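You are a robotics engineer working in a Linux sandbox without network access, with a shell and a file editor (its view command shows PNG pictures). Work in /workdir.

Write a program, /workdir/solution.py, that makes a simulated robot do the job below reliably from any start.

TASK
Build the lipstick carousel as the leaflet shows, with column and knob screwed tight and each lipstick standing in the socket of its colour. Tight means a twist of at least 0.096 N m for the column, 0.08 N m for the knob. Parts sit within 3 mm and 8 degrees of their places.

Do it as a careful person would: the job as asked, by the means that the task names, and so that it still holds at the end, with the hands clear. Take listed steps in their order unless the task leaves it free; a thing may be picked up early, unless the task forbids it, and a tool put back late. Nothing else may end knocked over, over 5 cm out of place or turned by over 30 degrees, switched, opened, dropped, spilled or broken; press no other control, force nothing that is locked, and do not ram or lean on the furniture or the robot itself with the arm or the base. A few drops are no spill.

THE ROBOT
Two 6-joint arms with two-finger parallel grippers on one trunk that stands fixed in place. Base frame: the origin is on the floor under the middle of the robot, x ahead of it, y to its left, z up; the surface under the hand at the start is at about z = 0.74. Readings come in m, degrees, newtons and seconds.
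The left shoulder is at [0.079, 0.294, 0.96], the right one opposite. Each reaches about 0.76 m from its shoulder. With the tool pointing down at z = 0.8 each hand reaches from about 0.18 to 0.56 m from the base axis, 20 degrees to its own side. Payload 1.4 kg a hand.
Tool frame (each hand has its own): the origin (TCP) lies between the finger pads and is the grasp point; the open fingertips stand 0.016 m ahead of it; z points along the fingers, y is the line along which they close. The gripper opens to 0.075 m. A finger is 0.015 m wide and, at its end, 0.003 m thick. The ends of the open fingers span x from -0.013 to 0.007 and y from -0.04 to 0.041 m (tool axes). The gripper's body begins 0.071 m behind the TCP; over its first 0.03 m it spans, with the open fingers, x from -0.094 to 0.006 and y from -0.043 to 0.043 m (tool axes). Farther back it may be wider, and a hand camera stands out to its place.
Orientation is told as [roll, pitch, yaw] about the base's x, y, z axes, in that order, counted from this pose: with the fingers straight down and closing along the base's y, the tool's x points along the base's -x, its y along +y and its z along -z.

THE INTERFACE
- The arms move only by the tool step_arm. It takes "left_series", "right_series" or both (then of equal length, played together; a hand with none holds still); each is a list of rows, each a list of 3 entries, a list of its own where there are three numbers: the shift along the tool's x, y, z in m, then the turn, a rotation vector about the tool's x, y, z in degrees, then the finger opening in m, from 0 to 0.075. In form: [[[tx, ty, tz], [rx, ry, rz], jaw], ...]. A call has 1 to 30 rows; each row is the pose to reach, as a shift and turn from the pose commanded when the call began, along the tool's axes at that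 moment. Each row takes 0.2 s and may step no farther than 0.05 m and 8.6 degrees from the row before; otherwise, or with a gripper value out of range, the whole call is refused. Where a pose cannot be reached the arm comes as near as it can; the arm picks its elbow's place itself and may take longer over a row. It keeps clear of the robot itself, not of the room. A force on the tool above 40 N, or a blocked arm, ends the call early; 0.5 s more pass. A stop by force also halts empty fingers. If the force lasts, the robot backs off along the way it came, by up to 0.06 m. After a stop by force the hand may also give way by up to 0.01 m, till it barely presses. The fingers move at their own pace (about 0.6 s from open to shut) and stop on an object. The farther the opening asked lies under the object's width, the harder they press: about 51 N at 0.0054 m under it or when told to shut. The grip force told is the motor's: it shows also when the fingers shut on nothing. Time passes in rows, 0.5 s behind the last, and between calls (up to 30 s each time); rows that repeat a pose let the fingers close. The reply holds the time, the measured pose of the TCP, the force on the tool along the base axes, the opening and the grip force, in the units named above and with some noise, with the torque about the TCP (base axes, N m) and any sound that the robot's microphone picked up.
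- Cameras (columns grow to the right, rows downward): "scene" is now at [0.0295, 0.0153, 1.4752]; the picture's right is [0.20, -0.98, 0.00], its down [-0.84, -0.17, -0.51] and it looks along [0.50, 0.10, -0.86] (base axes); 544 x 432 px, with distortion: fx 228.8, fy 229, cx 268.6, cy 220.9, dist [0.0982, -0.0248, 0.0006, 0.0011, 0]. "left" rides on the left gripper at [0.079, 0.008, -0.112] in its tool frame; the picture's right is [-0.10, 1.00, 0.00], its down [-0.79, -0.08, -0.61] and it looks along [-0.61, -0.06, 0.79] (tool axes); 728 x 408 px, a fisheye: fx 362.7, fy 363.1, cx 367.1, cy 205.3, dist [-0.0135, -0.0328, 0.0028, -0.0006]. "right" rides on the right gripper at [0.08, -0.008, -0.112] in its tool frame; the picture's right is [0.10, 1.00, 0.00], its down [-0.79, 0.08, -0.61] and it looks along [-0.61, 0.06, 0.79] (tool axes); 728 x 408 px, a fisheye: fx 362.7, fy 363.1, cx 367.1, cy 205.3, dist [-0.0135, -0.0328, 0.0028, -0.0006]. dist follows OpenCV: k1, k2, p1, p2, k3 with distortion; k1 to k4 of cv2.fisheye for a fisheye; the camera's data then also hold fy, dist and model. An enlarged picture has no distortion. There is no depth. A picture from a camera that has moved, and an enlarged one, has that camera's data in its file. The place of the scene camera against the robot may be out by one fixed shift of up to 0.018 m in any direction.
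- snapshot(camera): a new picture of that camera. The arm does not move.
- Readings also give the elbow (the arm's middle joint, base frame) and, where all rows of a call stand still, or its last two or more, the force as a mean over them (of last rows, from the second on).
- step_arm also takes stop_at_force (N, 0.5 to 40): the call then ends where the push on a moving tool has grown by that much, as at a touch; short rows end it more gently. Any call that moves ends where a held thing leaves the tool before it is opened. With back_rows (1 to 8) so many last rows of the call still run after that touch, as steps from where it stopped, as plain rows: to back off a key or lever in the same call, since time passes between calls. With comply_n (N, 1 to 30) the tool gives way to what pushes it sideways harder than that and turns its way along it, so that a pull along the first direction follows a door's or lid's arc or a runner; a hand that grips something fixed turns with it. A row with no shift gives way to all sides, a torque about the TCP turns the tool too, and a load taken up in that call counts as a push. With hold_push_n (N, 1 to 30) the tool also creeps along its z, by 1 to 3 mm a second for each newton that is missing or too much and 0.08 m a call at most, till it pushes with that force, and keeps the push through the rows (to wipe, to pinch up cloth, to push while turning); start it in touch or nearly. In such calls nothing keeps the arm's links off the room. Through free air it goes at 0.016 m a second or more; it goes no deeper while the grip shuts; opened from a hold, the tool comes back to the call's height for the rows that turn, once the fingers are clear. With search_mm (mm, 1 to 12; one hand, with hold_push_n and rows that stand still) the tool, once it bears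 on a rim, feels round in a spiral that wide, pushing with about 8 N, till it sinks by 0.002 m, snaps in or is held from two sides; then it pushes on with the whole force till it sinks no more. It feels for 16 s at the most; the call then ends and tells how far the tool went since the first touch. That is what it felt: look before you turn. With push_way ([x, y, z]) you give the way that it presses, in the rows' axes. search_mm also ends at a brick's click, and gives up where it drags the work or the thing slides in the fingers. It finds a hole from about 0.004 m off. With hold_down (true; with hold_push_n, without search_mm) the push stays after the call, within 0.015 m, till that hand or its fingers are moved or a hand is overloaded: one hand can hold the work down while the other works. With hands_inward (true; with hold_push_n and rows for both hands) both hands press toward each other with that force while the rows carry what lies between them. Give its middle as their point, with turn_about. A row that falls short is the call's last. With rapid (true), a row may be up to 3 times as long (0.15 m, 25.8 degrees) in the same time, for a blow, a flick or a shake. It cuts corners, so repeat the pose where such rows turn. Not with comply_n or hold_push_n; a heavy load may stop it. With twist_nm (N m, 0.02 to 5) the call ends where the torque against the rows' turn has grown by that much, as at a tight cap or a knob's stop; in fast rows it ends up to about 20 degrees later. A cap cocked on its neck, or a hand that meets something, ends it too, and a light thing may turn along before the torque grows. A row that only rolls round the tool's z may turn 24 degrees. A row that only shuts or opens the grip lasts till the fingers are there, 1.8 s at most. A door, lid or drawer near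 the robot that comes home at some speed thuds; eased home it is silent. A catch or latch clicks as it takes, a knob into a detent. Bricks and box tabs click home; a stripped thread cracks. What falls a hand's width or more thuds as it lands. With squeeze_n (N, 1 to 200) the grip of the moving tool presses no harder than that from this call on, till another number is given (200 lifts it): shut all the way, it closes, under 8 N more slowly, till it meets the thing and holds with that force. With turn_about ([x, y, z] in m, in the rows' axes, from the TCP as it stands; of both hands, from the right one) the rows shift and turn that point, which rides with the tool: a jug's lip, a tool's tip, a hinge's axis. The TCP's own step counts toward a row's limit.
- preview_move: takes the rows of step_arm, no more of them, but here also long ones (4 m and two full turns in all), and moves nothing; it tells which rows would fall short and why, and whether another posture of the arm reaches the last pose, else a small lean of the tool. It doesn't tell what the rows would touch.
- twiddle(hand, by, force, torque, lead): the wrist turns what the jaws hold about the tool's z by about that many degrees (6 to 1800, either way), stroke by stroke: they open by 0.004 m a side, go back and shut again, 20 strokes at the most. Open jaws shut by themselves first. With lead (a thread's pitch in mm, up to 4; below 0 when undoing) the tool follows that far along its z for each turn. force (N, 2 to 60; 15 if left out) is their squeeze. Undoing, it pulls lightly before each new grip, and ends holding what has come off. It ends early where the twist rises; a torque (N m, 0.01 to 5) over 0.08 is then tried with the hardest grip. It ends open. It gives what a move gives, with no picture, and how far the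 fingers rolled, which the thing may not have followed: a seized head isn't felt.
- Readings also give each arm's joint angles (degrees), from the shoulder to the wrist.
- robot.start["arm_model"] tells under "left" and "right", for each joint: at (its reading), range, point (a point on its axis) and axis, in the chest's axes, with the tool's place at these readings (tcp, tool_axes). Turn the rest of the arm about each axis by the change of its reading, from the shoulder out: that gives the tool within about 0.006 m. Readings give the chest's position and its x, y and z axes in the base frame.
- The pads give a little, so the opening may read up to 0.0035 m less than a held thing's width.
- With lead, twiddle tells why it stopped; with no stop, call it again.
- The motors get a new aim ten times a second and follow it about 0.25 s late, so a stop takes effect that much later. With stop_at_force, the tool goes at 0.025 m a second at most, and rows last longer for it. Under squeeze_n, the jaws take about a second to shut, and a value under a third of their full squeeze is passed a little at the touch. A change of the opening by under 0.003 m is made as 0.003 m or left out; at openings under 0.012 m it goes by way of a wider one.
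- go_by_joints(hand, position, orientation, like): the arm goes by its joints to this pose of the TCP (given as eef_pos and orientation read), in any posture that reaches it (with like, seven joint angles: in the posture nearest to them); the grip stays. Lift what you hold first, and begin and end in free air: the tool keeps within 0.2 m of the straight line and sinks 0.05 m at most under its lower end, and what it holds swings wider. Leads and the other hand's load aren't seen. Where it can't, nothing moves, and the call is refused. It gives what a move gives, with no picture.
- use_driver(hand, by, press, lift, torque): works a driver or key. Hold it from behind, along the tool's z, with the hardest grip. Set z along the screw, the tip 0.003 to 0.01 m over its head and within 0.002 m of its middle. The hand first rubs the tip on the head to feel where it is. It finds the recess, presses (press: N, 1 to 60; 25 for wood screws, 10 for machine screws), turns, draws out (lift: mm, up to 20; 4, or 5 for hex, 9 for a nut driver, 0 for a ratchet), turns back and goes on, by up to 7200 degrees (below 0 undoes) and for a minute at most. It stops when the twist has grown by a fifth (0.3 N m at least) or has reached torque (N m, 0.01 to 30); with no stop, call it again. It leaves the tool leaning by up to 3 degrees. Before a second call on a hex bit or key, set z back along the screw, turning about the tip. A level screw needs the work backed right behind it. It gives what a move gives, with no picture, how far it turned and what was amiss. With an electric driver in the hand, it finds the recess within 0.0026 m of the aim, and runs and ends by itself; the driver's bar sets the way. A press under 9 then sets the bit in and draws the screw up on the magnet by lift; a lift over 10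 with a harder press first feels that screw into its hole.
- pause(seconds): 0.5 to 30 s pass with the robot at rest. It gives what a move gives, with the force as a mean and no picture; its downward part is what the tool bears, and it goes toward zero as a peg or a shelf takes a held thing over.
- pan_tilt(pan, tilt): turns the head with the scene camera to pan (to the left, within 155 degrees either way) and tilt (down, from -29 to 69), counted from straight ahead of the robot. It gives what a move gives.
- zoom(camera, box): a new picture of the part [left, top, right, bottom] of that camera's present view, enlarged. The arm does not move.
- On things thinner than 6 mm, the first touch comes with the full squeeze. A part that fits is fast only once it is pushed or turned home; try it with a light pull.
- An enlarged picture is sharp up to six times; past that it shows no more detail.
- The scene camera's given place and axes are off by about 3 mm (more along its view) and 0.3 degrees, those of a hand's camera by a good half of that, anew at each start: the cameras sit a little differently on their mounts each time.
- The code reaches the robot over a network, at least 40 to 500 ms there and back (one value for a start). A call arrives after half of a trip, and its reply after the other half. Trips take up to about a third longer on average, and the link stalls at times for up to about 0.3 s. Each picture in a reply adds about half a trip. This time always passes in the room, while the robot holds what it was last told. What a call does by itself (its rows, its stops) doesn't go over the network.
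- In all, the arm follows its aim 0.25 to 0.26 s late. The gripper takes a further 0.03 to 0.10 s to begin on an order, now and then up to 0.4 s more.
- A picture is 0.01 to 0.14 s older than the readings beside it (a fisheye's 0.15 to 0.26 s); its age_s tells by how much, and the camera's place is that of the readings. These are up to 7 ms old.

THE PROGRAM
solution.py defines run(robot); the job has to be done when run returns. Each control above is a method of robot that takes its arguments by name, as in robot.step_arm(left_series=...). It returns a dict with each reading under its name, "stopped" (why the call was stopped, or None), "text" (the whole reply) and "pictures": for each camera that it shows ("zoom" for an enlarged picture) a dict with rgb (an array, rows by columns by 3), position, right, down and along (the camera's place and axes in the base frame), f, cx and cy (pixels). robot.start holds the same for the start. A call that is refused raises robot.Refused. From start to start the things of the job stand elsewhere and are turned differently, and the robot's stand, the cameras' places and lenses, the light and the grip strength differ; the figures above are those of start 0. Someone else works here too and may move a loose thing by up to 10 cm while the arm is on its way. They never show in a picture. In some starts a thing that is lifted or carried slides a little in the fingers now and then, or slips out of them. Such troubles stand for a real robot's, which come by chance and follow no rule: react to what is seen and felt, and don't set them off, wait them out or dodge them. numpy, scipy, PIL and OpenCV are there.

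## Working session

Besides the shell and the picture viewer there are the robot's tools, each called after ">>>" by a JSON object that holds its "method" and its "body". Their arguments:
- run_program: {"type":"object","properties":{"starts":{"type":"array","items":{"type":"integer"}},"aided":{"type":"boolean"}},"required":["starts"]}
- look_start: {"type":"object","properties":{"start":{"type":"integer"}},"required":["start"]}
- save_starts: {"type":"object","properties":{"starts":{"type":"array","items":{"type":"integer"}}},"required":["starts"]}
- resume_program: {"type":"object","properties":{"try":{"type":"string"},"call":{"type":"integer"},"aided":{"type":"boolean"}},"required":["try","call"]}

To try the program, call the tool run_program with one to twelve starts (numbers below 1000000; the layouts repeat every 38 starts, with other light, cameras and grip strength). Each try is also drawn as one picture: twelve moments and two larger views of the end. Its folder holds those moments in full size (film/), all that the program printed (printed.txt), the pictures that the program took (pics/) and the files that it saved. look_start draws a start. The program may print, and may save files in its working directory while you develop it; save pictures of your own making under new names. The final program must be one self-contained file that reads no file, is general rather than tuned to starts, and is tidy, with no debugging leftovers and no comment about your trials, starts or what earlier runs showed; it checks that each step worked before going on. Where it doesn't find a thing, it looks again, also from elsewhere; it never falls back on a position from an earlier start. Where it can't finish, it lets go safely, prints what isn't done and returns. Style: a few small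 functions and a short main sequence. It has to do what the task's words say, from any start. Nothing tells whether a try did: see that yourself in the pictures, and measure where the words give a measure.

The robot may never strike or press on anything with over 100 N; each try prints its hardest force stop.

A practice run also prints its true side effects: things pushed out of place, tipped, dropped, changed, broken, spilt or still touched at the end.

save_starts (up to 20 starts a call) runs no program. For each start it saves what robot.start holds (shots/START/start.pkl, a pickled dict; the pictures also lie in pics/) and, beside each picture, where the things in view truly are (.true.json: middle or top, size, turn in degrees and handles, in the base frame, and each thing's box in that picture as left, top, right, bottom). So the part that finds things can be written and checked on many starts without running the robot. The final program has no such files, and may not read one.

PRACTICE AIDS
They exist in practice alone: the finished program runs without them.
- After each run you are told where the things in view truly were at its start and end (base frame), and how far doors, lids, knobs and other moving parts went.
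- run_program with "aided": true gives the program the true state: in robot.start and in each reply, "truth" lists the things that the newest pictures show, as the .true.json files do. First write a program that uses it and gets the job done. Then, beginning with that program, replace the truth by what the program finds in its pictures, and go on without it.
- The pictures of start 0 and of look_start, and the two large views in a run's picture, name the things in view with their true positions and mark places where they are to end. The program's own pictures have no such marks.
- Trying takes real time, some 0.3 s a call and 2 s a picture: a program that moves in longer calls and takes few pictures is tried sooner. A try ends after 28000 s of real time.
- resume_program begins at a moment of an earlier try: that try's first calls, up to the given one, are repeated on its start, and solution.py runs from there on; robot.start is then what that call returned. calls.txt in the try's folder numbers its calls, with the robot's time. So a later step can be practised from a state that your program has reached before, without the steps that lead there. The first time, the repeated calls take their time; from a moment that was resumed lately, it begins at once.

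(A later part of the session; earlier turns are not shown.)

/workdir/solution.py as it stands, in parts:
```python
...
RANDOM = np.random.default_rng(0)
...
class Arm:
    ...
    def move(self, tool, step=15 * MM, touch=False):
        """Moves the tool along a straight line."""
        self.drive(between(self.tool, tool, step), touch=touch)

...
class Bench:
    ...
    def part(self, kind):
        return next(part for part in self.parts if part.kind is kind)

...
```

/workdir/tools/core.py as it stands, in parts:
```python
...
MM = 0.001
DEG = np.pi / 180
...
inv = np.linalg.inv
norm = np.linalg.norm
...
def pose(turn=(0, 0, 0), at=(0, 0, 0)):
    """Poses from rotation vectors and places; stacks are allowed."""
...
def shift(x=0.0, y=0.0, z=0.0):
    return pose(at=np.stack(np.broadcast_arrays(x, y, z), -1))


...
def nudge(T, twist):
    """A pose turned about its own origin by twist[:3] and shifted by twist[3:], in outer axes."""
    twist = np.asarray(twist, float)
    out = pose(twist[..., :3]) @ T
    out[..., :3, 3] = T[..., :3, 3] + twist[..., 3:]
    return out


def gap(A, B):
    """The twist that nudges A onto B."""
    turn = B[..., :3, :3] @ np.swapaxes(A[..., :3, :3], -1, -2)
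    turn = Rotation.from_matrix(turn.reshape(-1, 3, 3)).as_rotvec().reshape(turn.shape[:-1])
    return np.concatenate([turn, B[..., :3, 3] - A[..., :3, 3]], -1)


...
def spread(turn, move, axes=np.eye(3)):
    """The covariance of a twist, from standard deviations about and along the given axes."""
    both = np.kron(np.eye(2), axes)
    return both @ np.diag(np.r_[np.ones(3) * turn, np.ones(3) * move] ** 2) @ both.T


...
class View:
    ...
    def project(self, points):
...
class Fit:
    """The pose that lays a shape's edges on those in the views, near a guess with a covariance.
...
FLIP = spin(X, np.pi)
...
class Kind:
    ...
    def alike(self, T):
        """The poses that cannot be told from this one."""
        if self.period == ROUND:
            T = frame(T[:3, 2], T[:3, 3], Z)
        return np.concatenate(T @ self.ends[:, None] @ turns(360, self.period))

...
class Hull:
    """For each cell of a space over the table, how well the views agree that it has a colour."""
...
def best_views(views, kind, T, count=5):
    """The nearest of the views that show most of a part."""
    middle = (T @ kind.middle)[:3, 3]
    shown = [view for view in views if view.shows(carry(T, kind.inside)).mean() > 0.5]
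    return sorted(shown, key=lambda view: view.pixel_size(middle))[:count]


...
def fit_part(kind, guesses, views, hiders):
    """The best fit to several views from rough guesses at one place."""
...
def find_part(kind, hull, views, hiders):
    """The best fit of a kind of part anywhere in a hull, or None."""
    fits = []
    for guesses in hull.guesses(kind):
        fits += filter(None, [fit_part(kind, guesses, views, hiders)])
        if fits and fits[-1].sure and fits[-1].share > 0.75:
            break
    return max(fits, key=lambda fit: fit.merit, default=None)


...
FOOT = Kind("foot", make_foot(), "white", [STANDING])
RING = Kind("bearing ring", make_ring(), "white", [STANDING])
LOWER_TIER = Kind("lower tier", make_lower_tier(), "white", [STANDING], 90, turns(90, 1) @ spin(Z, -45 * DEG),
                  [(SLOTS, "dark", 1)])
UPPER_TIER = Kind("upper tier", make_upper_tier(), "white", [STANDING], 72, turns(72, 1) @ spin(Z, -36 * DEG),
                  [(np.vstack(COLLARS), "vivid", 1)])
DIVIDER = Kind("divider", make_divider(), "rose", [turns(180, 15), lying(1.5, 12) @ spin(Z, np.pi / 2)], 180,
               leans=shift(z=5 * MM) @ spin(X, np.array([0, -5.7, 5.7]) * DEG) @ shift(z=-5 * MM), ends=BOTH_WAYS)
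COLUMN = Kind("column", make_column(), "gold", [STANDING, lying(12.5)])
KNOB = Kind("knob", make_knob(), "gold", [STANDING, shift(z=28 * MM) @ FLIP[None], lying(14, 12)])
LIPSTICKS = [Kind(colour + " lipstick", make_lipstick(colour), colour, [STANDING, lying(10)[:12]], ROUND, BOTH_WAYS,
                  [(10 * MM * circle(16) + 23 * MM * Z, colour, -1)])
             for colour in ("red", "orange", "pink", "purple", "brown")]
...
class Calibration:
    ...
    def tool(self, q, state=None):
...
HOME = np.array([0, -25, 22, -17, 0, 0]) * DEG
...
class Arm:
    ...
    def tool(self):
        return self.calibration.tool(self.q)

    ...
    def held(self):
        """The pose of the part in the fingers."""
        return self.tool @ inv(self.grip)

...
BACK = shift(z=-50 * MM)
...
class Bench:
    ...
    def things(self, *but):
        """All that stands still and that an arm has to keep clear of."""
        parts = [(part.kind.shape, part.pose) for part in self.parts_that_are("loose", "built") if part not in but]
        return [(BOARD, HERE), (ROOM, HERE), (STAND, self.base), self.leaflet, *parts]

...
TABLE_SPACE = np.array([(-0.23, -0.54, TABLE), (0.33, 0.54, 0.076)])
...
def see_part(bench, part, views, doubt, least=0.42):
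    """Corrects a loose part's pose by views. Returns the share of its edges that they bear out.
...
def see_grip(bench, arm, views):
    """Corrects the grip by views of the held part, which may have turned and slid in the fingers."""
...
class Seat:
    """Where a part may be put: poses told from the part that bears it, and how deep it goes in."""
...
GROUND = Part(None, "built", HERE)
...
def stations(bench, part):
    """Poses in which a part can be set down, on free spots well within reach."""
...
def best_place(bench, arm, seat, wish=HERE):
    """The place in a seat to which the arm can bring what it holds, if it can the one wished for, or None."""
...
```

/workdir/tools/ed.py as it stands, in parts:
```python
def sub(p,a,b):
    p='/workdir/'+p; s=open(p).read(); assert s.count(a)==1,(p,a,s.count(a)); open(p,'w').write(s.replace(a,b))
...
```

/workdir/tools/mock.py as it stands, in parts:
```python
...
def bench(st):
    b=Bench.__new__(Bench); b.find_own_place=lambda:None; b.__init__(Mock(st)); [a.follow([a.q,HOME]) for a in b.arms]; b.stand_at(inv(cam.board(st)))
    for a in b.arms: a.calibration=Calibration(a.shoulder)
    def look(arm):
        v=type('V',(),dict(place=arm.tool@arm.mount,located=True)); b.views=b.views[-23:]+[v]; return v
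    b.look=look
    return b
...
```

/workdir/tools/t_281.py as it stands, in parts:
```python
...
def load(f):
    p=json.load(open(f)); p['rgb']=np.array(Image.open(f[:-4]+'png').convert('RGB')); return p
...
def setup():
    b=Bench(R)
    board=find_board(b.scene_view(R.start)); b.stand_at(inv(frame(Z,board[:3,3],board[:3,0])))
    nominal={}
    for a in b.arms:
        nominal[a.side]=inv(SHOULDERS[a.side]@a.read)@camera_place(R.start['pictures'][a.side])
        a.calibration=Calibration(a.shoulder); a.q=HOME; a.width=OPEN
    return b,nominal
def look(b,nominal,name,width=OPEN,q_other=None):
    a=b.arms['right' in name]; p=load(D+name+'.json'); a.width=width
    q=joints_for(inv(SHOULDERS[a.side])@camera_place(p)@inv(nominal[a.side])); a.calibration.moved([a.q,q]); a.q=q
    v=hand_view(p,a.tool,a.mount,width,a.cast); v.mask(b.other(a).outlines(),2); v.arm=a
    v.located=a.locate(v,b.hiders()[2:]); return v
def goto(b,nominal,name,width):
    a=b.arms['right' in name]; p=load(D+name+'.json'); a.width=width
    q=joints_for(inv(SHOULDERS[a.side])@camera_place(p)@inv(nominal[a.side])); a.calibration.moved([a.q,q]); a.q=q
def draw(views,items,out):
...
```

View /workdir/view/a.png

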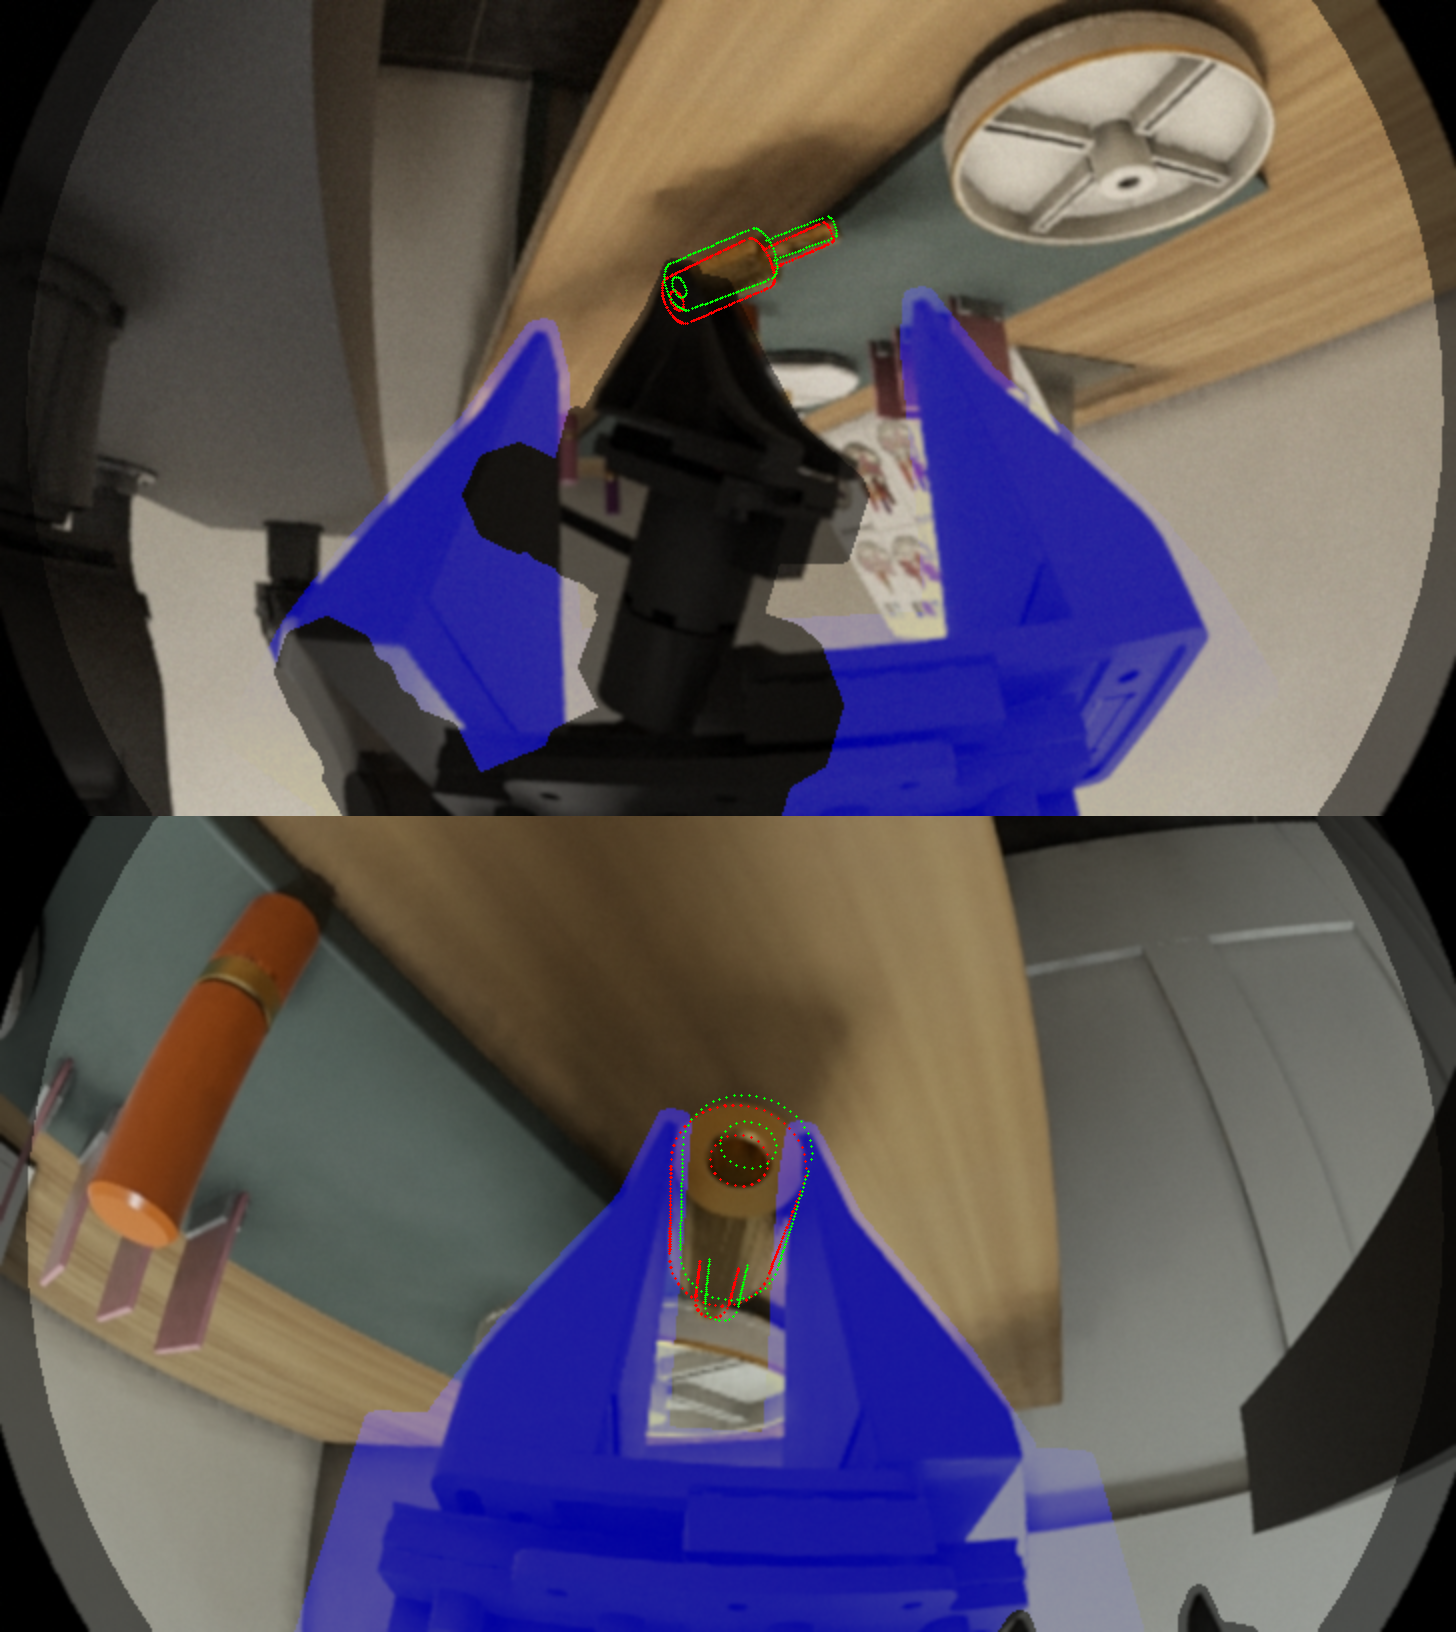

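```bash
cd /workdir && export PYTHONPATH=$PYTHONPATH:/workdir/tools OMP_NUM_THREADS=1 && cat > tools/t_281b.py <<'E'
from t_281 import *
b,nom,views=pickle.load(open('/tmp/s281.pkl','rb')); L,Rr=b.arms
col=Rr.part
for p in b.parts:
    p.kind=next(k for k in [FOOT,RING,LOWER_TIER,UPPER_TIER,DIVIDER,COLUMN,KNOB,*LIPSTICKS] if k.name==p.kind.name)
see_grip(b,Rr,views); print('tcp080',Rr.tool[:3,3]/MM,Rr.tool[:3,2]*100,'grip',Rr.grip[:3,3]/MM,Rr.grip[:3,2]*100)
Rr.span=.0245
spots=np.reshape([col.kind.alike(T) for T in stations(b,col)],(-1,4,4))
for drop in (0,4,10,20,40):
    g=best_place(b,Rr,Seat(GROUND,shift(z=drop*MM)@spots))
    print(drop,None if g is None else (g[:3,3]/MM,g[:3,2]*100))
goto(b,nom,'091_right',.0235)
v1=look(b,nom,'089_left'); v2=look(b,nom,'091_right',.0235)
print(v1.located,v2.located,'held',Rr.held[:3,3]/MM,Rr.held[:3,2]*100,'tcp',Rr.tool[:3,3]/MM,'x',Rr.tool[:3,0]*100,'y',Rr.tool[:3,1]*100,'z',Rr.tool[:3,2]*100)
items=[(COLUMN.shape,Rr.held,(0,255,0))]
see_grip(b,Rr,[v1,v2]); items.append((COLUMN.shape,Rr.held,(255,0,0)))
print('held',Rr.held[:3,3]/MM,Rr.held[:3,2]*100)
draw([v1,v2],items,'/workdir/view/a.png')
v=look(b,nom,'101_right',.037); print('release tcp',(Rr.tool@inv(BACK))[:3,3]/MM)
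E
time python tools/t_281b.py
```

```text
tcp080 [-164.6  190.6   38.8] [ 19.1  34.  -92.1] grip [ 3.  -2.4  6.7] [-69.3  53.8  48. ]
0 None
4 (array([-186.5, -382.2,    4.5]), array([50. , 86.6,  0. ]))
10 (array([-186.5, -382.2,   10.5]), array([50. , 86.6,  0. ]))
20 (array([-186.5, -382.2,   20.5]), array([50. , 86.6,  0. ]))
40 (array([-186.5, -382.2,   40.5]), array([50. , 86.6,  0. ]))
True True held [-156.4 -333.   110.9] [-19.6 -18.8 -96.2] tcp [-160.  -337.2  105.5] x [45.7 52.9 71.5] y [ 77.9 -62.7  -3.4] z [ 43.   57.3 -69.8]
held [-154.8 -331.1  105.3] [-22.  -20.9 -95.3]
release tcp [-156.  -335.4   76.6]
real	0m3.142s
user	0m2.956s
sys	0m0.184s
```

View /workdir/view/a.png

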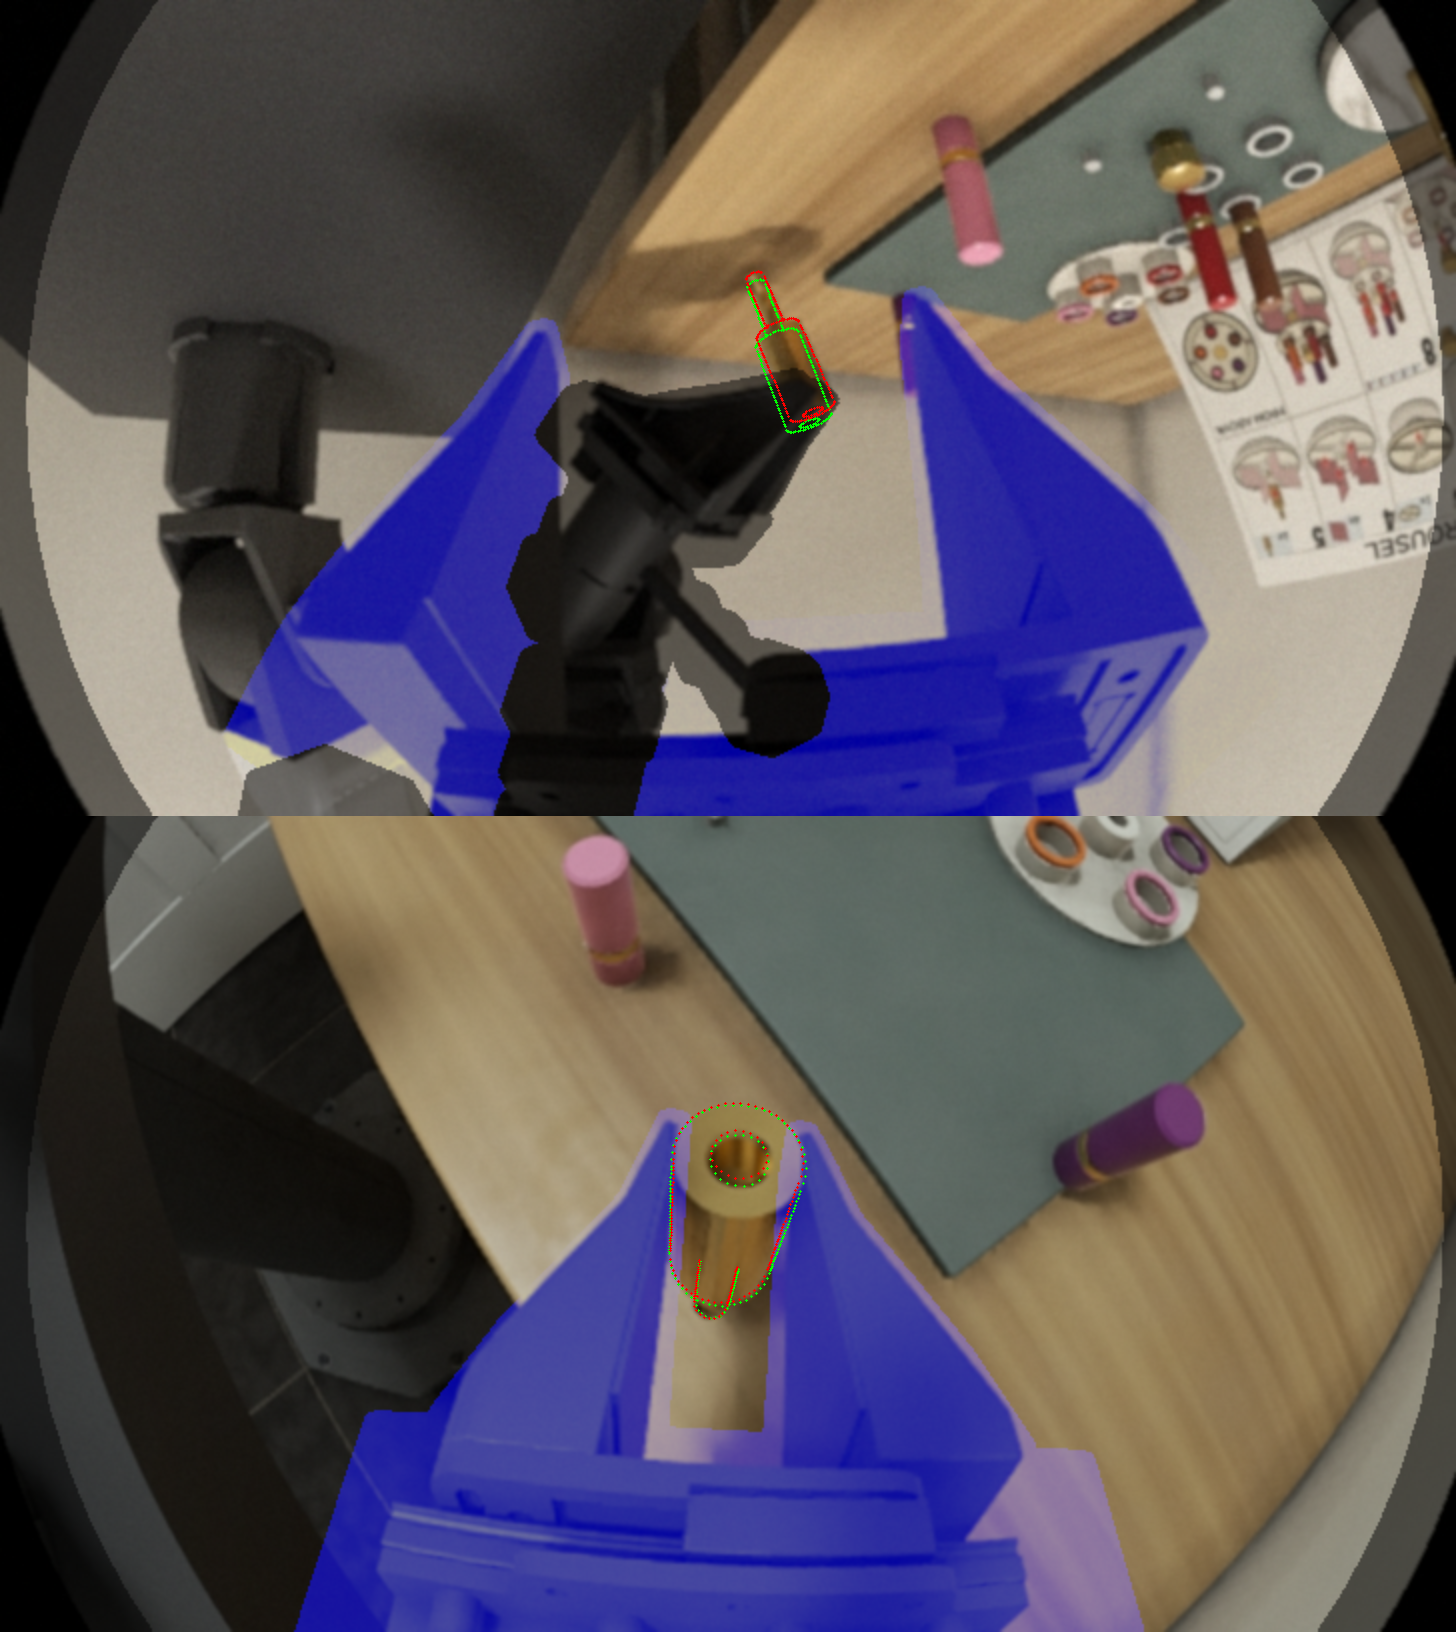

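```bash
cd /workdir && export PYTHONPATH=$PYTHONPATH:/workdir/tools OMP_NUM_THREADS=1 && nproc && cat > tools/t_281c.py <<'E'
from t_281 import *
b,nom,views=pickle.load(open('/tmp/s281.pkl','rb')); L,Rr=b.arms
col=Rr.part
for p in b.parts:
    p.kind=next(k for k in [FOOT,RING,LOWER_TIER,UPPER_TIER,DIVIDER,COLUMN,KNOB,*LIPSTICKS] if k.name==p.kind.name)
g0=Rr.grip.copy(); see_grip(b,Rr,views); good=Rr.held; gg=Rr.grip.copy()
rng=np.random.default_rng(int(sys.argv[1])); P=views[0].place.copy(); t=time.time(); k=0
while time.time()-t<float(sys.argv[2]):
    k+=1
    Rr.grip=(g0 if k%2 else gg)@pose(rng.normal(0,1.5*DEG,3)*[.3,1,.3],rng.normal(0,2*MM,3)*[1,.2,1])
    e=rng.normal(0,1,6)*np.repeat([.2*DEG,3*MM],3); views[0].place=nudge(P,e)
    see_grip(b,Rr,views); g=gap(good,Rr.held)
    f=Fit(COLUMN.shape,Rr.held,spread(.01*DEG,.01*MM),views,b.things(),2*MM,slop=.33*MM)
    ang=np.arccos(np.clip(good[:3,2]@Rr.held[:3,2],-1,1))/DEG
    print(k,e[3:]/MM,f'ang {ang:.0f} off {norm(g[3:])/MM:.0f} share {f.share:.2f}/{f.total}', 'BAD' if ang>15 or norm(g[3:])>15*MM else '', 'tcp in part',Rr.grip[:3,3]/MM,flush=True)
E
(python tools/t_281c.py 1 45 > /tmp/c1 & python tools/t_281c.py 2 45 > /tmp/c2; wait); cat /tmp/c1 /tmp/c2 | wc -l; grep -h BAD /tmp/c1 /tmp/c2; head -20 /tmp/c1
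```

```text
1
166
75 [-6.5  2.2 -3.2] ang 1 off 16 share 0.59/94 BAD tcp in part [11.2 -7.5 -6.6]
1 [0.9 0.1 1.6] ang 1 off 3 share 0.71/93  tcp in part [ 1.5 -1.6  9.6]
2 [-0.8  3.9  3. ] ang 1 off 4 share 0.75/96  tcp in part [ 1.1 -1.7 10. ]
3 [6.1 1.9 2. ] ang 1 off 3 share 0.69/95  tcp in part [ 1.5 -1.6  9.5]
4 [ 0.3  0.1 -1.5] ang 0 off 1 share 0.79/92  tcp in part [ 3.4 -2.6  6. ]
5 [-0.1 -3.7 -0.9] ang 0 off 0 share 0.79/92  tcp in part [ 2.8 -2.4  7.1]
6 [ 0.8  3.7 -0.9] ang 3 off 1 share 0.71/94  tcp in part [ 3.6 -3.2  5.2]
7 [ 0.6 -4.9 -3.6] ang 0 off 2 share 0.78/89  tcp in part [ 4.2 -2.7  4.6]
8 [-0.8  3.2 -6.8] ang 0 off 1 share 0.70/93  tcp in part [ 2.4 -2.3  7.6]
9 [ 1.1 -2.6 -4.5] ang 1 off 5 share 0.66/88  tcp in part [ 6.2 -3.2  2.6]
10 [ 1.4 -3.1  2. ] ang 0 off 2 share 0.67/95  tcp in part [ 1.8 -1.9  8.5]
11 [-1.5 -1.   1.6] ang 0 off 2 share 0.82/98  tcp in part [ 2.2 -2.1  8.1]
12 [ 4.4 -0.2 -0.2] ang 1 off 3 share 0.71/94  tcp in part [ 1.4 -1.7  9.5]
13 [-2.7 -1.2  4.9] ang 0 off 3 share 0.73/96  tcp in part [ 1.8 -1.8  8.8]
14 [2.  5.9 0.6] ang 1 off 0 share 0.80/92  tcp in part [ 2.7 -2.6  6.9]
15 [-3.5  1.9  4. ] ang 1 off 3 share 0.80/96  tcp in part [ 1.6 -1.6  9.4]
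16 [ 0.5 -1.4  3.7] ang 1 off 6 share 0.67/101  tcp in part [ 0.  -1.2 11.8]
17 [ 6.1 -3.2  1.1] ang 0 off 1 share 0.65/98  tcp in part [ 2.5 -2.3  7.5]
18 [-1.7 -0.4 -3.5] ang 1 off 4 share 0.67/97  tcp in part [ 1.3 -1.6  9.8]
19 [-1.6 -3.8  1.6] ang 0 off 2 share 0.82/96  tcp in part [ 2.  -1.8  8.7]
20 [ 2.3 -2.1 -3.4] ang 2 off 3 share 0.66/90  tcp in part [ 4.3 -3.6  4. ]
```

```bash
cd /workdir && cp final_062.py solution.py && cat >> solution.py <<'E'


# ---- diagnostic
import pickle
np.set_printoptions(precision=1, suppress=True, linewidth=200)
class Enough(BaseException):
    pass
def tell(T):
    return None if T is None else f"{T[:3, 3] / MM} {T[:3, 2] * 100}"
_see_grip, _best_place, _put, _take, _run, _count = see_grip, best_place, put, take, run, [0]
def see_grip(bench, arm, views):
    _count[0] += 1
    robot = bench.robot
    bench.robot = bench.arms[0].robot = bench.arms[1].robot = None
    mishaps, kept, bench.mishaps, bench.views = bench.mishaps, bench.views, None, []
    with open(f"grip_{_count[0]}.pkl", "wb") as f:
        pickle.dump(dict(views=[(v.lens, v.rgb, v.place, v.cast, v.masked, v.fence) for v in views], tool=arm.tool, grip=arm.grip,
                         parts=[(p.kind.name, p.state, p.pose) for p in bench.parts], base=bench.base, leaflet=bench.leaflet[1],
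                         random=RANDOM.bit_generator.state), f)
    bench.robot = bench.arms[0].robot = bench.arms[1].robot = robot
    bench.mishaps, bench.views = mishaps, kept
    print("see_grip", arm.part.kind.name, "located", [v.located for v in views], [v.place[:3, 3] / MM for v in views], "before", tell(arm.grip), "held", tell(arm.held))
    _see_grip(bench, arm, views)
    print("  after", tell(arm.grip), "held", tell(arm.held), "width", arm.width, flush=True)
def best_place(*a):
    goal = _best_place(*a)
    print("best_place", tell(goal))
    return goal
def take(bench, part, move, *a):
    print("take", part.kind.name, tell(part.pose), "grip", tell(move.grip["tool"]), move.grip["width"], "goal", tell(move.goal))
    print([(p.kind.name, tell(p.pose)) for p in bench.parts])
    _take(bench, part, move, *a)
def put(bench, arm, seat, goal):
    print("put", arm.part.kind.name, tell(goal))
    try:
        _put(bench, arm, seat, goal)
    except Trouble as t:
        print("trouble", t)
        if not arm.part:
            raise Enough()
        raise
    raise Enough()
def run(robot):
    try:
        _run(robot)
    except Enough:
        print("diagnostic stop")
E
python -m py_compile solution.py
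```

```text
(no output)
```

>>> {"method": "run_program", "body": {"starts": [281], "aided": true}}

```text
start 281: the program ran to its end; ended at 266 s after 96 calls; force stops 0; side effects: none; picture: runs/065_start281/film.png
truly, at the start (base frame, m): bearing ring middle [0.373, -0.022, 0.753], turned 16.0 degrees; lower tier middle [0.443, 0.352, 0.767], turned 106.0 degrees; divider middle [0.528, 0.168, 0.782], turned 0.0 degrees; divider middle [0.528, 0.138, 0.782], turned 0.0 degrees; divider middle [0.528, 0.108, 0.782], turned 0.0 degrees; divider middle [0.528, 0.078, 0.782], turned 0.0 degrees; upper tier middle [0.572, -0.29, 0.764], turned -167.0 degrees; lipstick middle [0.51, -0.189, 0.788], turned -115.0 degrees; lipstick middle [0.386, 0.102, 0.788], turned -89.0 degrees; lipstick middle [0.351, -0.232, 0.776], turned -25.0 degrees; lipstick middle [0.446, -0.395, 0.788], turned 51.0 degrees; lipstick middle [0.546, -0.17, 0.788], turned -90.0 degrees; column middle [0.584, -0.005, 0.764], turned 79.0 degrees; knob middle [0.445, -0.164, 0.766], turned -30.0 degrees; carousel foot middle [0.48, -0.01, 0.785], turned -90.0 degrees; carousel board middle [0.48, -0.01, 0.752], turned -90.0 degrees
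truly, at the end (base frame, m): bearing ring middle [0.373, -0.022, 0.753], turned 16.0 degrees; lower tier middle [0.443, 0.352, 0.767], turned 106.0 degrees; divider middle [0.528, 0.168, 0.782], turned 0.0 degrees; divider middle [0.528, 0.138, 0.782], turned 0.0 degrees; divider middle [0.528, 0.108, 0.782], turned 0.0 degrees; divider middle [0.528, 0.078, 0.782], turned 0.0 degrees; upper tier middle [0.572, -0.29, 0.764], turned -167.0 degrees; lipstick middle [0.386, 0.102, 0.788], turned -89.0 degrees; lipstick middle [0.351, -0.232, 0.776], turned -25.0 degrees; lipstick middle [0.446, -0.395, 0.788], turned 51.0 degrees; column middle [0.314, 0.202, 0.752], turned 150.0 degrees; knob middle [0.445, -0.164, 0.766], turned -30.0 degrees; carousel foot middle [0.48, -0.01, 0.785], turned -90.0 degrees; carousel board middle [0.48, -0.01, 0.752], turned -90.0 degrees; carousel leaflet middle [0.758, -0.117, 0.873], turned -88.0 degrees
truly, parts that move: bathroom door turns from 0 (shut) to 100 (open) degrees: 0 at the start, 0 to 0 on the way, 0 at the end
take column [ 75.  -26.7  16.4] [ 71.2  69.2 -12. ] grip [-6.3  0.  11.2] [82.5  0.  56.4] 0.025 goal [-165.   182.     0.5] [  0. 100.   0.]
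[('divider', '[48.3 88.1  0.1] [ -0.2  -0.1 100. ]'), ('divider', '[ 48.  117.8   0.1] [ -0.2   0.1 100. ]'), ('divider', '[ 48.  148.    0.1] [ -0.2  -0.  100. ]'), ('divider', '[ 48.4 177.7  -0.2] [ -0.2   0.  100. ]'), ('red lipstick', '[  30.  -179.     0.5] [ -0.    0.2 100. ]'), ('orange lipstick', '[-94.  111.9   0.8] [  0.    0.1 100. ]'), ('pink lipstick', '[-128.3 -222.4  -11.3] [  0.2   0.  100. ]'), ('purple lipstick', '[ -33.8 -385.     1. ] [ -0.2   0.  100. ]'), ('brown lipstick', '[  66.  -160.     0.7] [  0.1  -0.1 100. ]'), ('lower tier', '[-37.  361.6   0.4] [ -0.1   0.  100. ]'), ('upper tier', '[  91.8 -280.1   -0.1] [  0.   -0.1 100. ]'), ('column', '[ 75.  -26.7  16.4] [ 71.2  69.2 -12. ]'), ('knob', '[ -35.  -154.     0.1] [ -0.1  -0.2 100. ]'), ('bearing ring', '[-105.1  -12.1   -2.6] [-39.7   1.4  91.8]'), ('foot', '[0. 0. 0.] [  0.   0. 100.]')]
take column [ 77.4 -29.2  13. ] [62.8 77.8 -1.1] grip [ 9.9  0.  74.7] [-99.9   0.    4.8] 0.01 goal [-143.5  247.2    0.5] [-50.  -86.6   0. ]
[('divider', '[48.  88.2  0.1] [ -0.2  -0.1 100. ]'), ('divider', '[ 48.  117.8   0.1] [ -0.2   0.1 100. ]'), ('divider', '[ 48.  148.    0.1] [ -0.2  -0.  100. ]'), ('divider', '[ 48.4 177.7  -0.2] [ -0.2   0.  100. ]'), ('red lipstick', '[  30.  -179.     0.5] [ -0.    0.2 100. ]'), ('orange lipstick', '[-94.  111.9   0.8] [  0.    0.1 100. ]'), ('pink lipstick', '[-128.3 -222.4  -11.3] [  0.2   0.  100. ]'), ('purple lipstick', '[ -33.8 -385.     1. ] [ -0.2   0.  100. ]'), ('brown lipstick', '[  66.  -160.     0.7] [  0.1  -0.1 100. ]'), ('lower tier', '[-37.  361.6   0.4] [ -0.1   0.  100. ]'), ('upper tier', '[  91.8 -280.1   -0.1] [  0.   -0.1 100. ]'), ('column', '[ 77.4 -29.2  13. ] [62.8 77.8 -1.1]'), ('knob', '[ -35.  -154.     0.1] [ -0.1  -0.2 100.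 ]'), ('bearing ring', '[-105.1  -12.1   -2.6] [-39.7   1.4  91.8]'), ('foot', '[0. 0. 0.] [  0.   0. 100.]')]
put column [-143.5  247.2    0.5] [-50.  -86.6   0. ]
see_grip column located [np.True_, np.True_] [array([ -47.6, -108.7,  210.9]), array([-223.2,  125.2,  155.5])] before [ 9.9  0.  74.2] [-99.9   0.    5.1] held [-141.9  246.6   31.9] [-50.2 -86.5   0.1]
  after [ 7.  -0.3 74. ] [-100.    -0.1    1. ] held [-142.4  246.1   31.8] [-50.3 -86.3   4.2] width 0.009
diagnostic stop
```

```bash
cd /workdir && cp solution.py diag_064.py; cp final_062.py solution.py; cat runs/064_start281/printed.txt; ls runs/064_start281 runs/064_start281/pics | grep -v json | tr '\n' ' '
```

```text
cat: runs/064_start281/printed.txt: No such file or directory
ls: cannot access 'runs/064_start281': No such file or directory
ls: cannot access 'runs/064_start281/pics': No such file or directory
```

```bash
cd /workdir && export PYTHONPATH=$PYTHONPATH:/workdir/tools OMP_NUM_THREADS=1 && cat > tools/t_281d.py <<'E'
from t_281 import *
def state():
    if os.path.exists('/tmp/s281d.pkl'):
        b,nom,views=pickle.load(open('/tmp/s281d.pkl','rb'))
        for p in b.parts:
            p.kind=next(k for k in [FOOT,RING,LOWER_TIER,UPPER_TIER,DIVIDER,COLUMN,KNOB,*LIPSTICKS] if k.name==p.kind.name)
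        return b,nom,views
    b,nom=setup(); L,Rr=b.arms
    b0=pickle.load(open('/tmp/s281.pkl','rb'))[0]
    names=[os.path.basename(f)[:-5] for f in sorted(glob.glob(D+'*.json')) if 'true' not in f and '000_' not in f]
    views=[]
    for n in names[:14]:
        b.arms['right' not in n].q=HOME
        views.append(look(b,nom,n))
    b.views=views[4:]; b.leaflet=b0.leaflet
    for p,p0 in zip(b.parts,b0.parts): p.state,p.pose,p.flat=p0.state,p0.pose,p0.flat
    b.part(COLUMN).state='loose'
    L.q=HOME; v=look(b,nom,'068_right',.037); v.tool=Rr.tool
    Rr.robot=L.robot=b.robot=None
    pickle.dump((b,nom,[v]),open('/tmp/s281d.pkl','wb'))
    return state()
if __name__=='__main__':
    b,nom,(v,)=state(); col=b.part(COLUMN); true=col.pose.copy()
    for k in (COLUMN,KNOB,RING): b.part(k).state='lost'
    col.pose=None
    hull=Hull(b.views,*TABLE_SPACE,b.things()); t=time.time()
    while time.time()-t<float(sys.argv[1]):
        fit=find_part(COLUMN,hull,b.views,b.things())
        T=inv(true)@fit.pose
        print(T[:3,3]/MM,T[:3,2]*100,f'share {fit.share:.2f}/{fit.total} colour {fit.colour:.2f}',fit.flat,fit.sure,flush=True)
    for z in (46,50,54,60,86):
        col.state,col.pose,col.flat='loose',true@shift(z=z*MM)@FLIP,True
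        try: s=see_part(b,col,[v],1.5*MM)
        except Trouble as e: s=e
        T=inv(true)@col.pose; print('flipped',z,s,T[:3,3]/MM,T[:3,2]*100)
    vs=best_views(b.views,COLUMN,true)
    ims=[]
    for w in vs:
        x,y=w.project((true@COLUMN.middle)[:3,3]).astype(int); im=np.pad(w.rgb,((70,70),(70,70),(0,0)))[y:y+140,x:x+140]
        ims.append(cv2.resize(im,None,fx=2.2,fy=2.2,interpolation=cv2.INTER_CUBIC))
    Image.fromarray(np.hstack(ims)).save('/workdir/view/a.png')
E
time python tools/t_281d.py 40
```

```text
[ 0.8 -0.4 49.1] [  -1.7    0.9 -100. ] share 0.56/268 colour 0.62 True True
[ 0.9 -0.3 49.1] [  -1.8    0.7 -100. ] share 0.55/268 colour 0.62 True False
[ 0.8 -0.4 49.1] [  -1.7    0.8 -100. ] share 0.56/268 colour 0.62 True True
[ 0.8 -0.4 49.1] [  -1.7    0.8 -100. ] share 0.56/266 colour 0.62 True True
[ 0.8 -0.4 49.3] [  -1.6    1.  -100. ] share 0.53/268 colour 0.61 True False
[ 0.9 -0.3 49.1] [  -1.8    0.7 -100. ] share 0.56/268 colour 0.62 True True
[ 0.8 -0.4 49.1] [  -1.7    0.9 -100. ] share 0.56/268 colour 0.62 True True
[-0.1  0.  -0.8] [  1.6  -0.7 100. ] share 0.74/314 colour 0.69 False True
[ 0.8 -0.4 49.1] [  -1.7    0.8 -100. ] share 0.55/268 colour 0.62 True True
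[ 0.1 -0.9 -0.8] [  1.3   1.  100. ] share 0.75/267 colour 0.70 False True
[-0.  -0.1 -0.6] [  1.5  -0.3 100. ] share 0.75/305 colour 0.69 False True
[ 0.8 -0.4 49.1] [  -1.7    0.9 -100. ] share 0.56/268 colour 0.62 True True
[ 0.9 -0.4 49.1] [  -1.8    0.8 -100. ] share 0.56/266 colour 0.62 True True
flipped 46 0.48717948717948717 [ 0.  -0.1 48.4] [   0.1    0.2 -100. ]
flipped 50 0.5 [-0. -0. 49.] [   0.1    0.1 -100. ]
flipped 54 0.4473684210526316 [-0.1  0.1 49.6] [  -0.1   -0.1 -100. ]
flipped 60 the column is not where it should be [ 0. -0. 60.] [  -0.   -0. -100.]
flipped 86 the column is not where it should be [-0. -0. 86.] [  -0.   -0. -100.]
real	0m49.470s
user	0m49.074s
sys	0m0.420s
```

View /workdir/view/a.png

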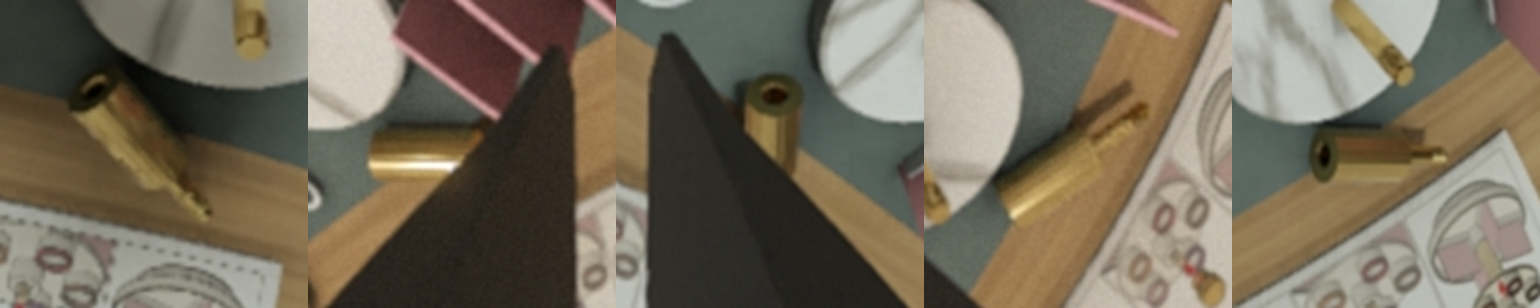

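```bash
cd /workdir && export PYTHONPATH=$PYTHONPATH:/workdir/tools OMP_NUM_THREADS=1 && python - <<'E'
from ed import sub
sub('src/35_finding.py','''        fits += filter(None, [fit_part(kind, guesses, views, hiders)])
        if fits and fits[-1].sure and fits[-1].share > 0.75:
            break
''','''        fit = fit_part(kind, guesses, views, hiders)
        if fit and kind is COLUMN and fit.pose[2, 2] < 0.7:  # Lying down, its thick piece fits either way round.
            both = fit.pose, fit.pose @ shift(z=50 * MM) @ FLIP
            fit = fit_part(kind, [(T, fit.flat) for T in both], views, hiders) or fit
        fits += filter(None, [fit])
        if fit and fit.sure and fit.share > 0.75:
            break
''')
E
python tools/build.py final; cp solution.py cand_066.py; cp final_062.py solution.py; diff final_062.py cand_066.py; grep -c "either way round" tools/core.py; python tools/t_281d.py 30 | head -14; ls shots | tr '\n' ' '; ls /tmp/*mem* 2>/dev/null
```

```text
2464 lines
893,894c893,898
<         fits += filter(None, [fit_part(kind, guesses, views, hiders)])
<         if fits and fits[-1].sure and fits[-1].share > 0.75:
---
>         fit = fit_part(kind, guesses, views, hiders)
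>         if fit and kind is COLUMN and fit.pose[2, 2] < 0.7:  # Lying down, its thick piece fits either way round.
>             both = fit.pose, fit.pose @ shift(z=50 * MM) @ FLIP
>             fit = fit_part(kind, [(T, fit.flat) for T in both], views, hiders) or fit
>         fits += filter(None, [fit])
>         if fit and fit.sure and fit.share > 0.75:
1
[-0.   0.3 -0.6] [  1.6  -0.9 100. ] share 0.76/258 colour 0.73 True True
[-0.   0.3 -0.6] [  1.7  -0.9 100. ] share 0.76/258 colour 0.73 True True
[-0.   0.3 -0.6] [  1.6  -0.9 100. ] share 0.76/258 colour 0.73 True True
[-0.   0.3 -0.6] [  1.7  -0.9 100. ] share 0.76/258 colour 0.73 True True
[-0.   0.3 -0.6] [  1.7  -0.9 100. ] share 0.76/258 colour 0.73 True True
[-0.   0.3 -0.6] [  1.6  -0.9 100. ] share 0.76/258 colour 0.73 True True
[-0.   0.3 -0.6] [  1.6  -1.  100. ] share 0.76/258 colour 0.73 True True
[-0.   0.3 -0.6] [  1.7  -0.8 100. ] share 0.76/258 colour 0.73 True True
[-0.   0.3 -0.6] [  1.6  -1.  100. ] share 0.76/258 colour 0.73 True True
[-0.   0.3 -0.6] [  1.7  -0.9 100. ] share 0.76/258 colour 0.73 True True
[-0.   0.3 -0.6] [  1.7  -0.9 100. ] share 0.76/258 colour 0.73 True True
[-0.   0.3 -0.6] [  1.6  -0.9 100. ] share 0.76/258 colour 0.73 True True
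[-0.   0.3 -0.6] [  1.6  -0.9 100. ] share 0.77/258 colour 0.73 True True
[-0.   0.3 -0.6] [  1.7  -0.9 100. ] share 0.76/258 colour 0.73 True True
0 1 10 11 12 13 14 15 16 17 18 19 2 281 3 38 39 4 40 41 42 43 5 6 7 8 9 /tmp/mem.txt
76:057: aided 69 (layout 31) built with drag. NOTE: tries of one call run in PARALLEL, each call ~55-60 min whatever the count (RAM ~500MB a try).
Traceback (most recent call last):
  File "/workdir/tools/t_281d.py", line 30, in <module>
    print(T[:3,3]/MM,T[:3,2]*100,f'share {fit.share:.2f}/{fit.total} colour {fit.colour:.2f}',fit.flat,fit.sure,flush=True)
    ~~~~~^^^^^^^^^^^^^^^^^^^^^^^^^^^^^^^^^^^^^^^^^^^^^^^^^^^^^^^^^^^^^^^^^^^^^^^^^^^^^^^^^^^^^^^^^^^^^^^^^^^^^^^^^^^^^^^^^^
BrokenPipeError: [Errno 32] Broken pipe
Exception ignored on flushing sys.stdout:
BrokenPipeError: [Errno 32] Broken pipe
```

>>> {"method": "save_starts", "body": {"starts": [152,155,159,166,169,183,192,195,200,206,210,219,229,230,232,236,237,241,246,273]}}

```text
shots/152: start.pkl, pics/000_scene.true.json, pics/000_right.true.json, pics/000_left.true.json
shots/155: start.pkl, pics/000_scene.true.json, pics/000_right.true.json, pics/000_left.true.json
shots/159: start.pkl, pics/000_scene.true.json, pics/000_right.true.json, pics/000_left.true.json
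shots/166: start.pkl, pics/000_scene.true.json, pics/000_right.true.json, pics/000_left.true.json
shots/169: start.pkl, pics/000_scene.true.json, pics/000_right.true.json, pics/000_left.true.json
shots/183: start.pkl, pics/000_scene.true.json, pics/000_right.true.json, pics/000_left.true.json
shots/192: start.pkl, pics/000_scene.true.json, pics/000_right.true.json, pics/000_left.true.json
shots/195: start.pkl, pics/000_scene.true.json, pics/000_right.true.json, pics/000_left.true.json
shots/200: start.pkl, pics/000_scene.true.json, pics/000_right.true.json, pics/000_left.true.json
shots/206: start.pkl, pics/000_scene.true.json, pics/000_right.true.json, pics/000_left.true.json
shots/210: start.pkl, pics/000_scene.true.json, pics/000_right.true.json, pics/000_left.true.json
shots/219: start.pkl, pics/000_scene.true.json, pics/000_right.true.json, pics/000_left.true.json
shots/229: start.pkl, pics/000_scene.true.json, pics/000_right.true.json, pics/000_left.true.json
shots/230: start.pkl, pics/000_scene.true.json, pics/000_right.true.json, pics/000_left.true.json
shots/232: start.pkl, pics/000_scene.true.json, pics/000_right.true.json, pics/000_left.true.json
shots/236: start.pkl, pics/000_scene.true.json, pics/000_right.true.json, pics/000_left.true.json
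shots/237: start.pkl, pics/000_scene.true.json, pics/000_right.true.json, pics/000_left.true.json
shots/241: start.pkl, pics/000_scene.true.json, pics/000_right.true.json, pics/000_left.true.json
shots/246: start.pkl, pics/000_scene.true.json, pics/000_right.true.json, pics/000_left.true.json
shots/273: start.pkl, pics/000_scene.true.json, pics/000_right.true.json, pics/000_left.true.json
```

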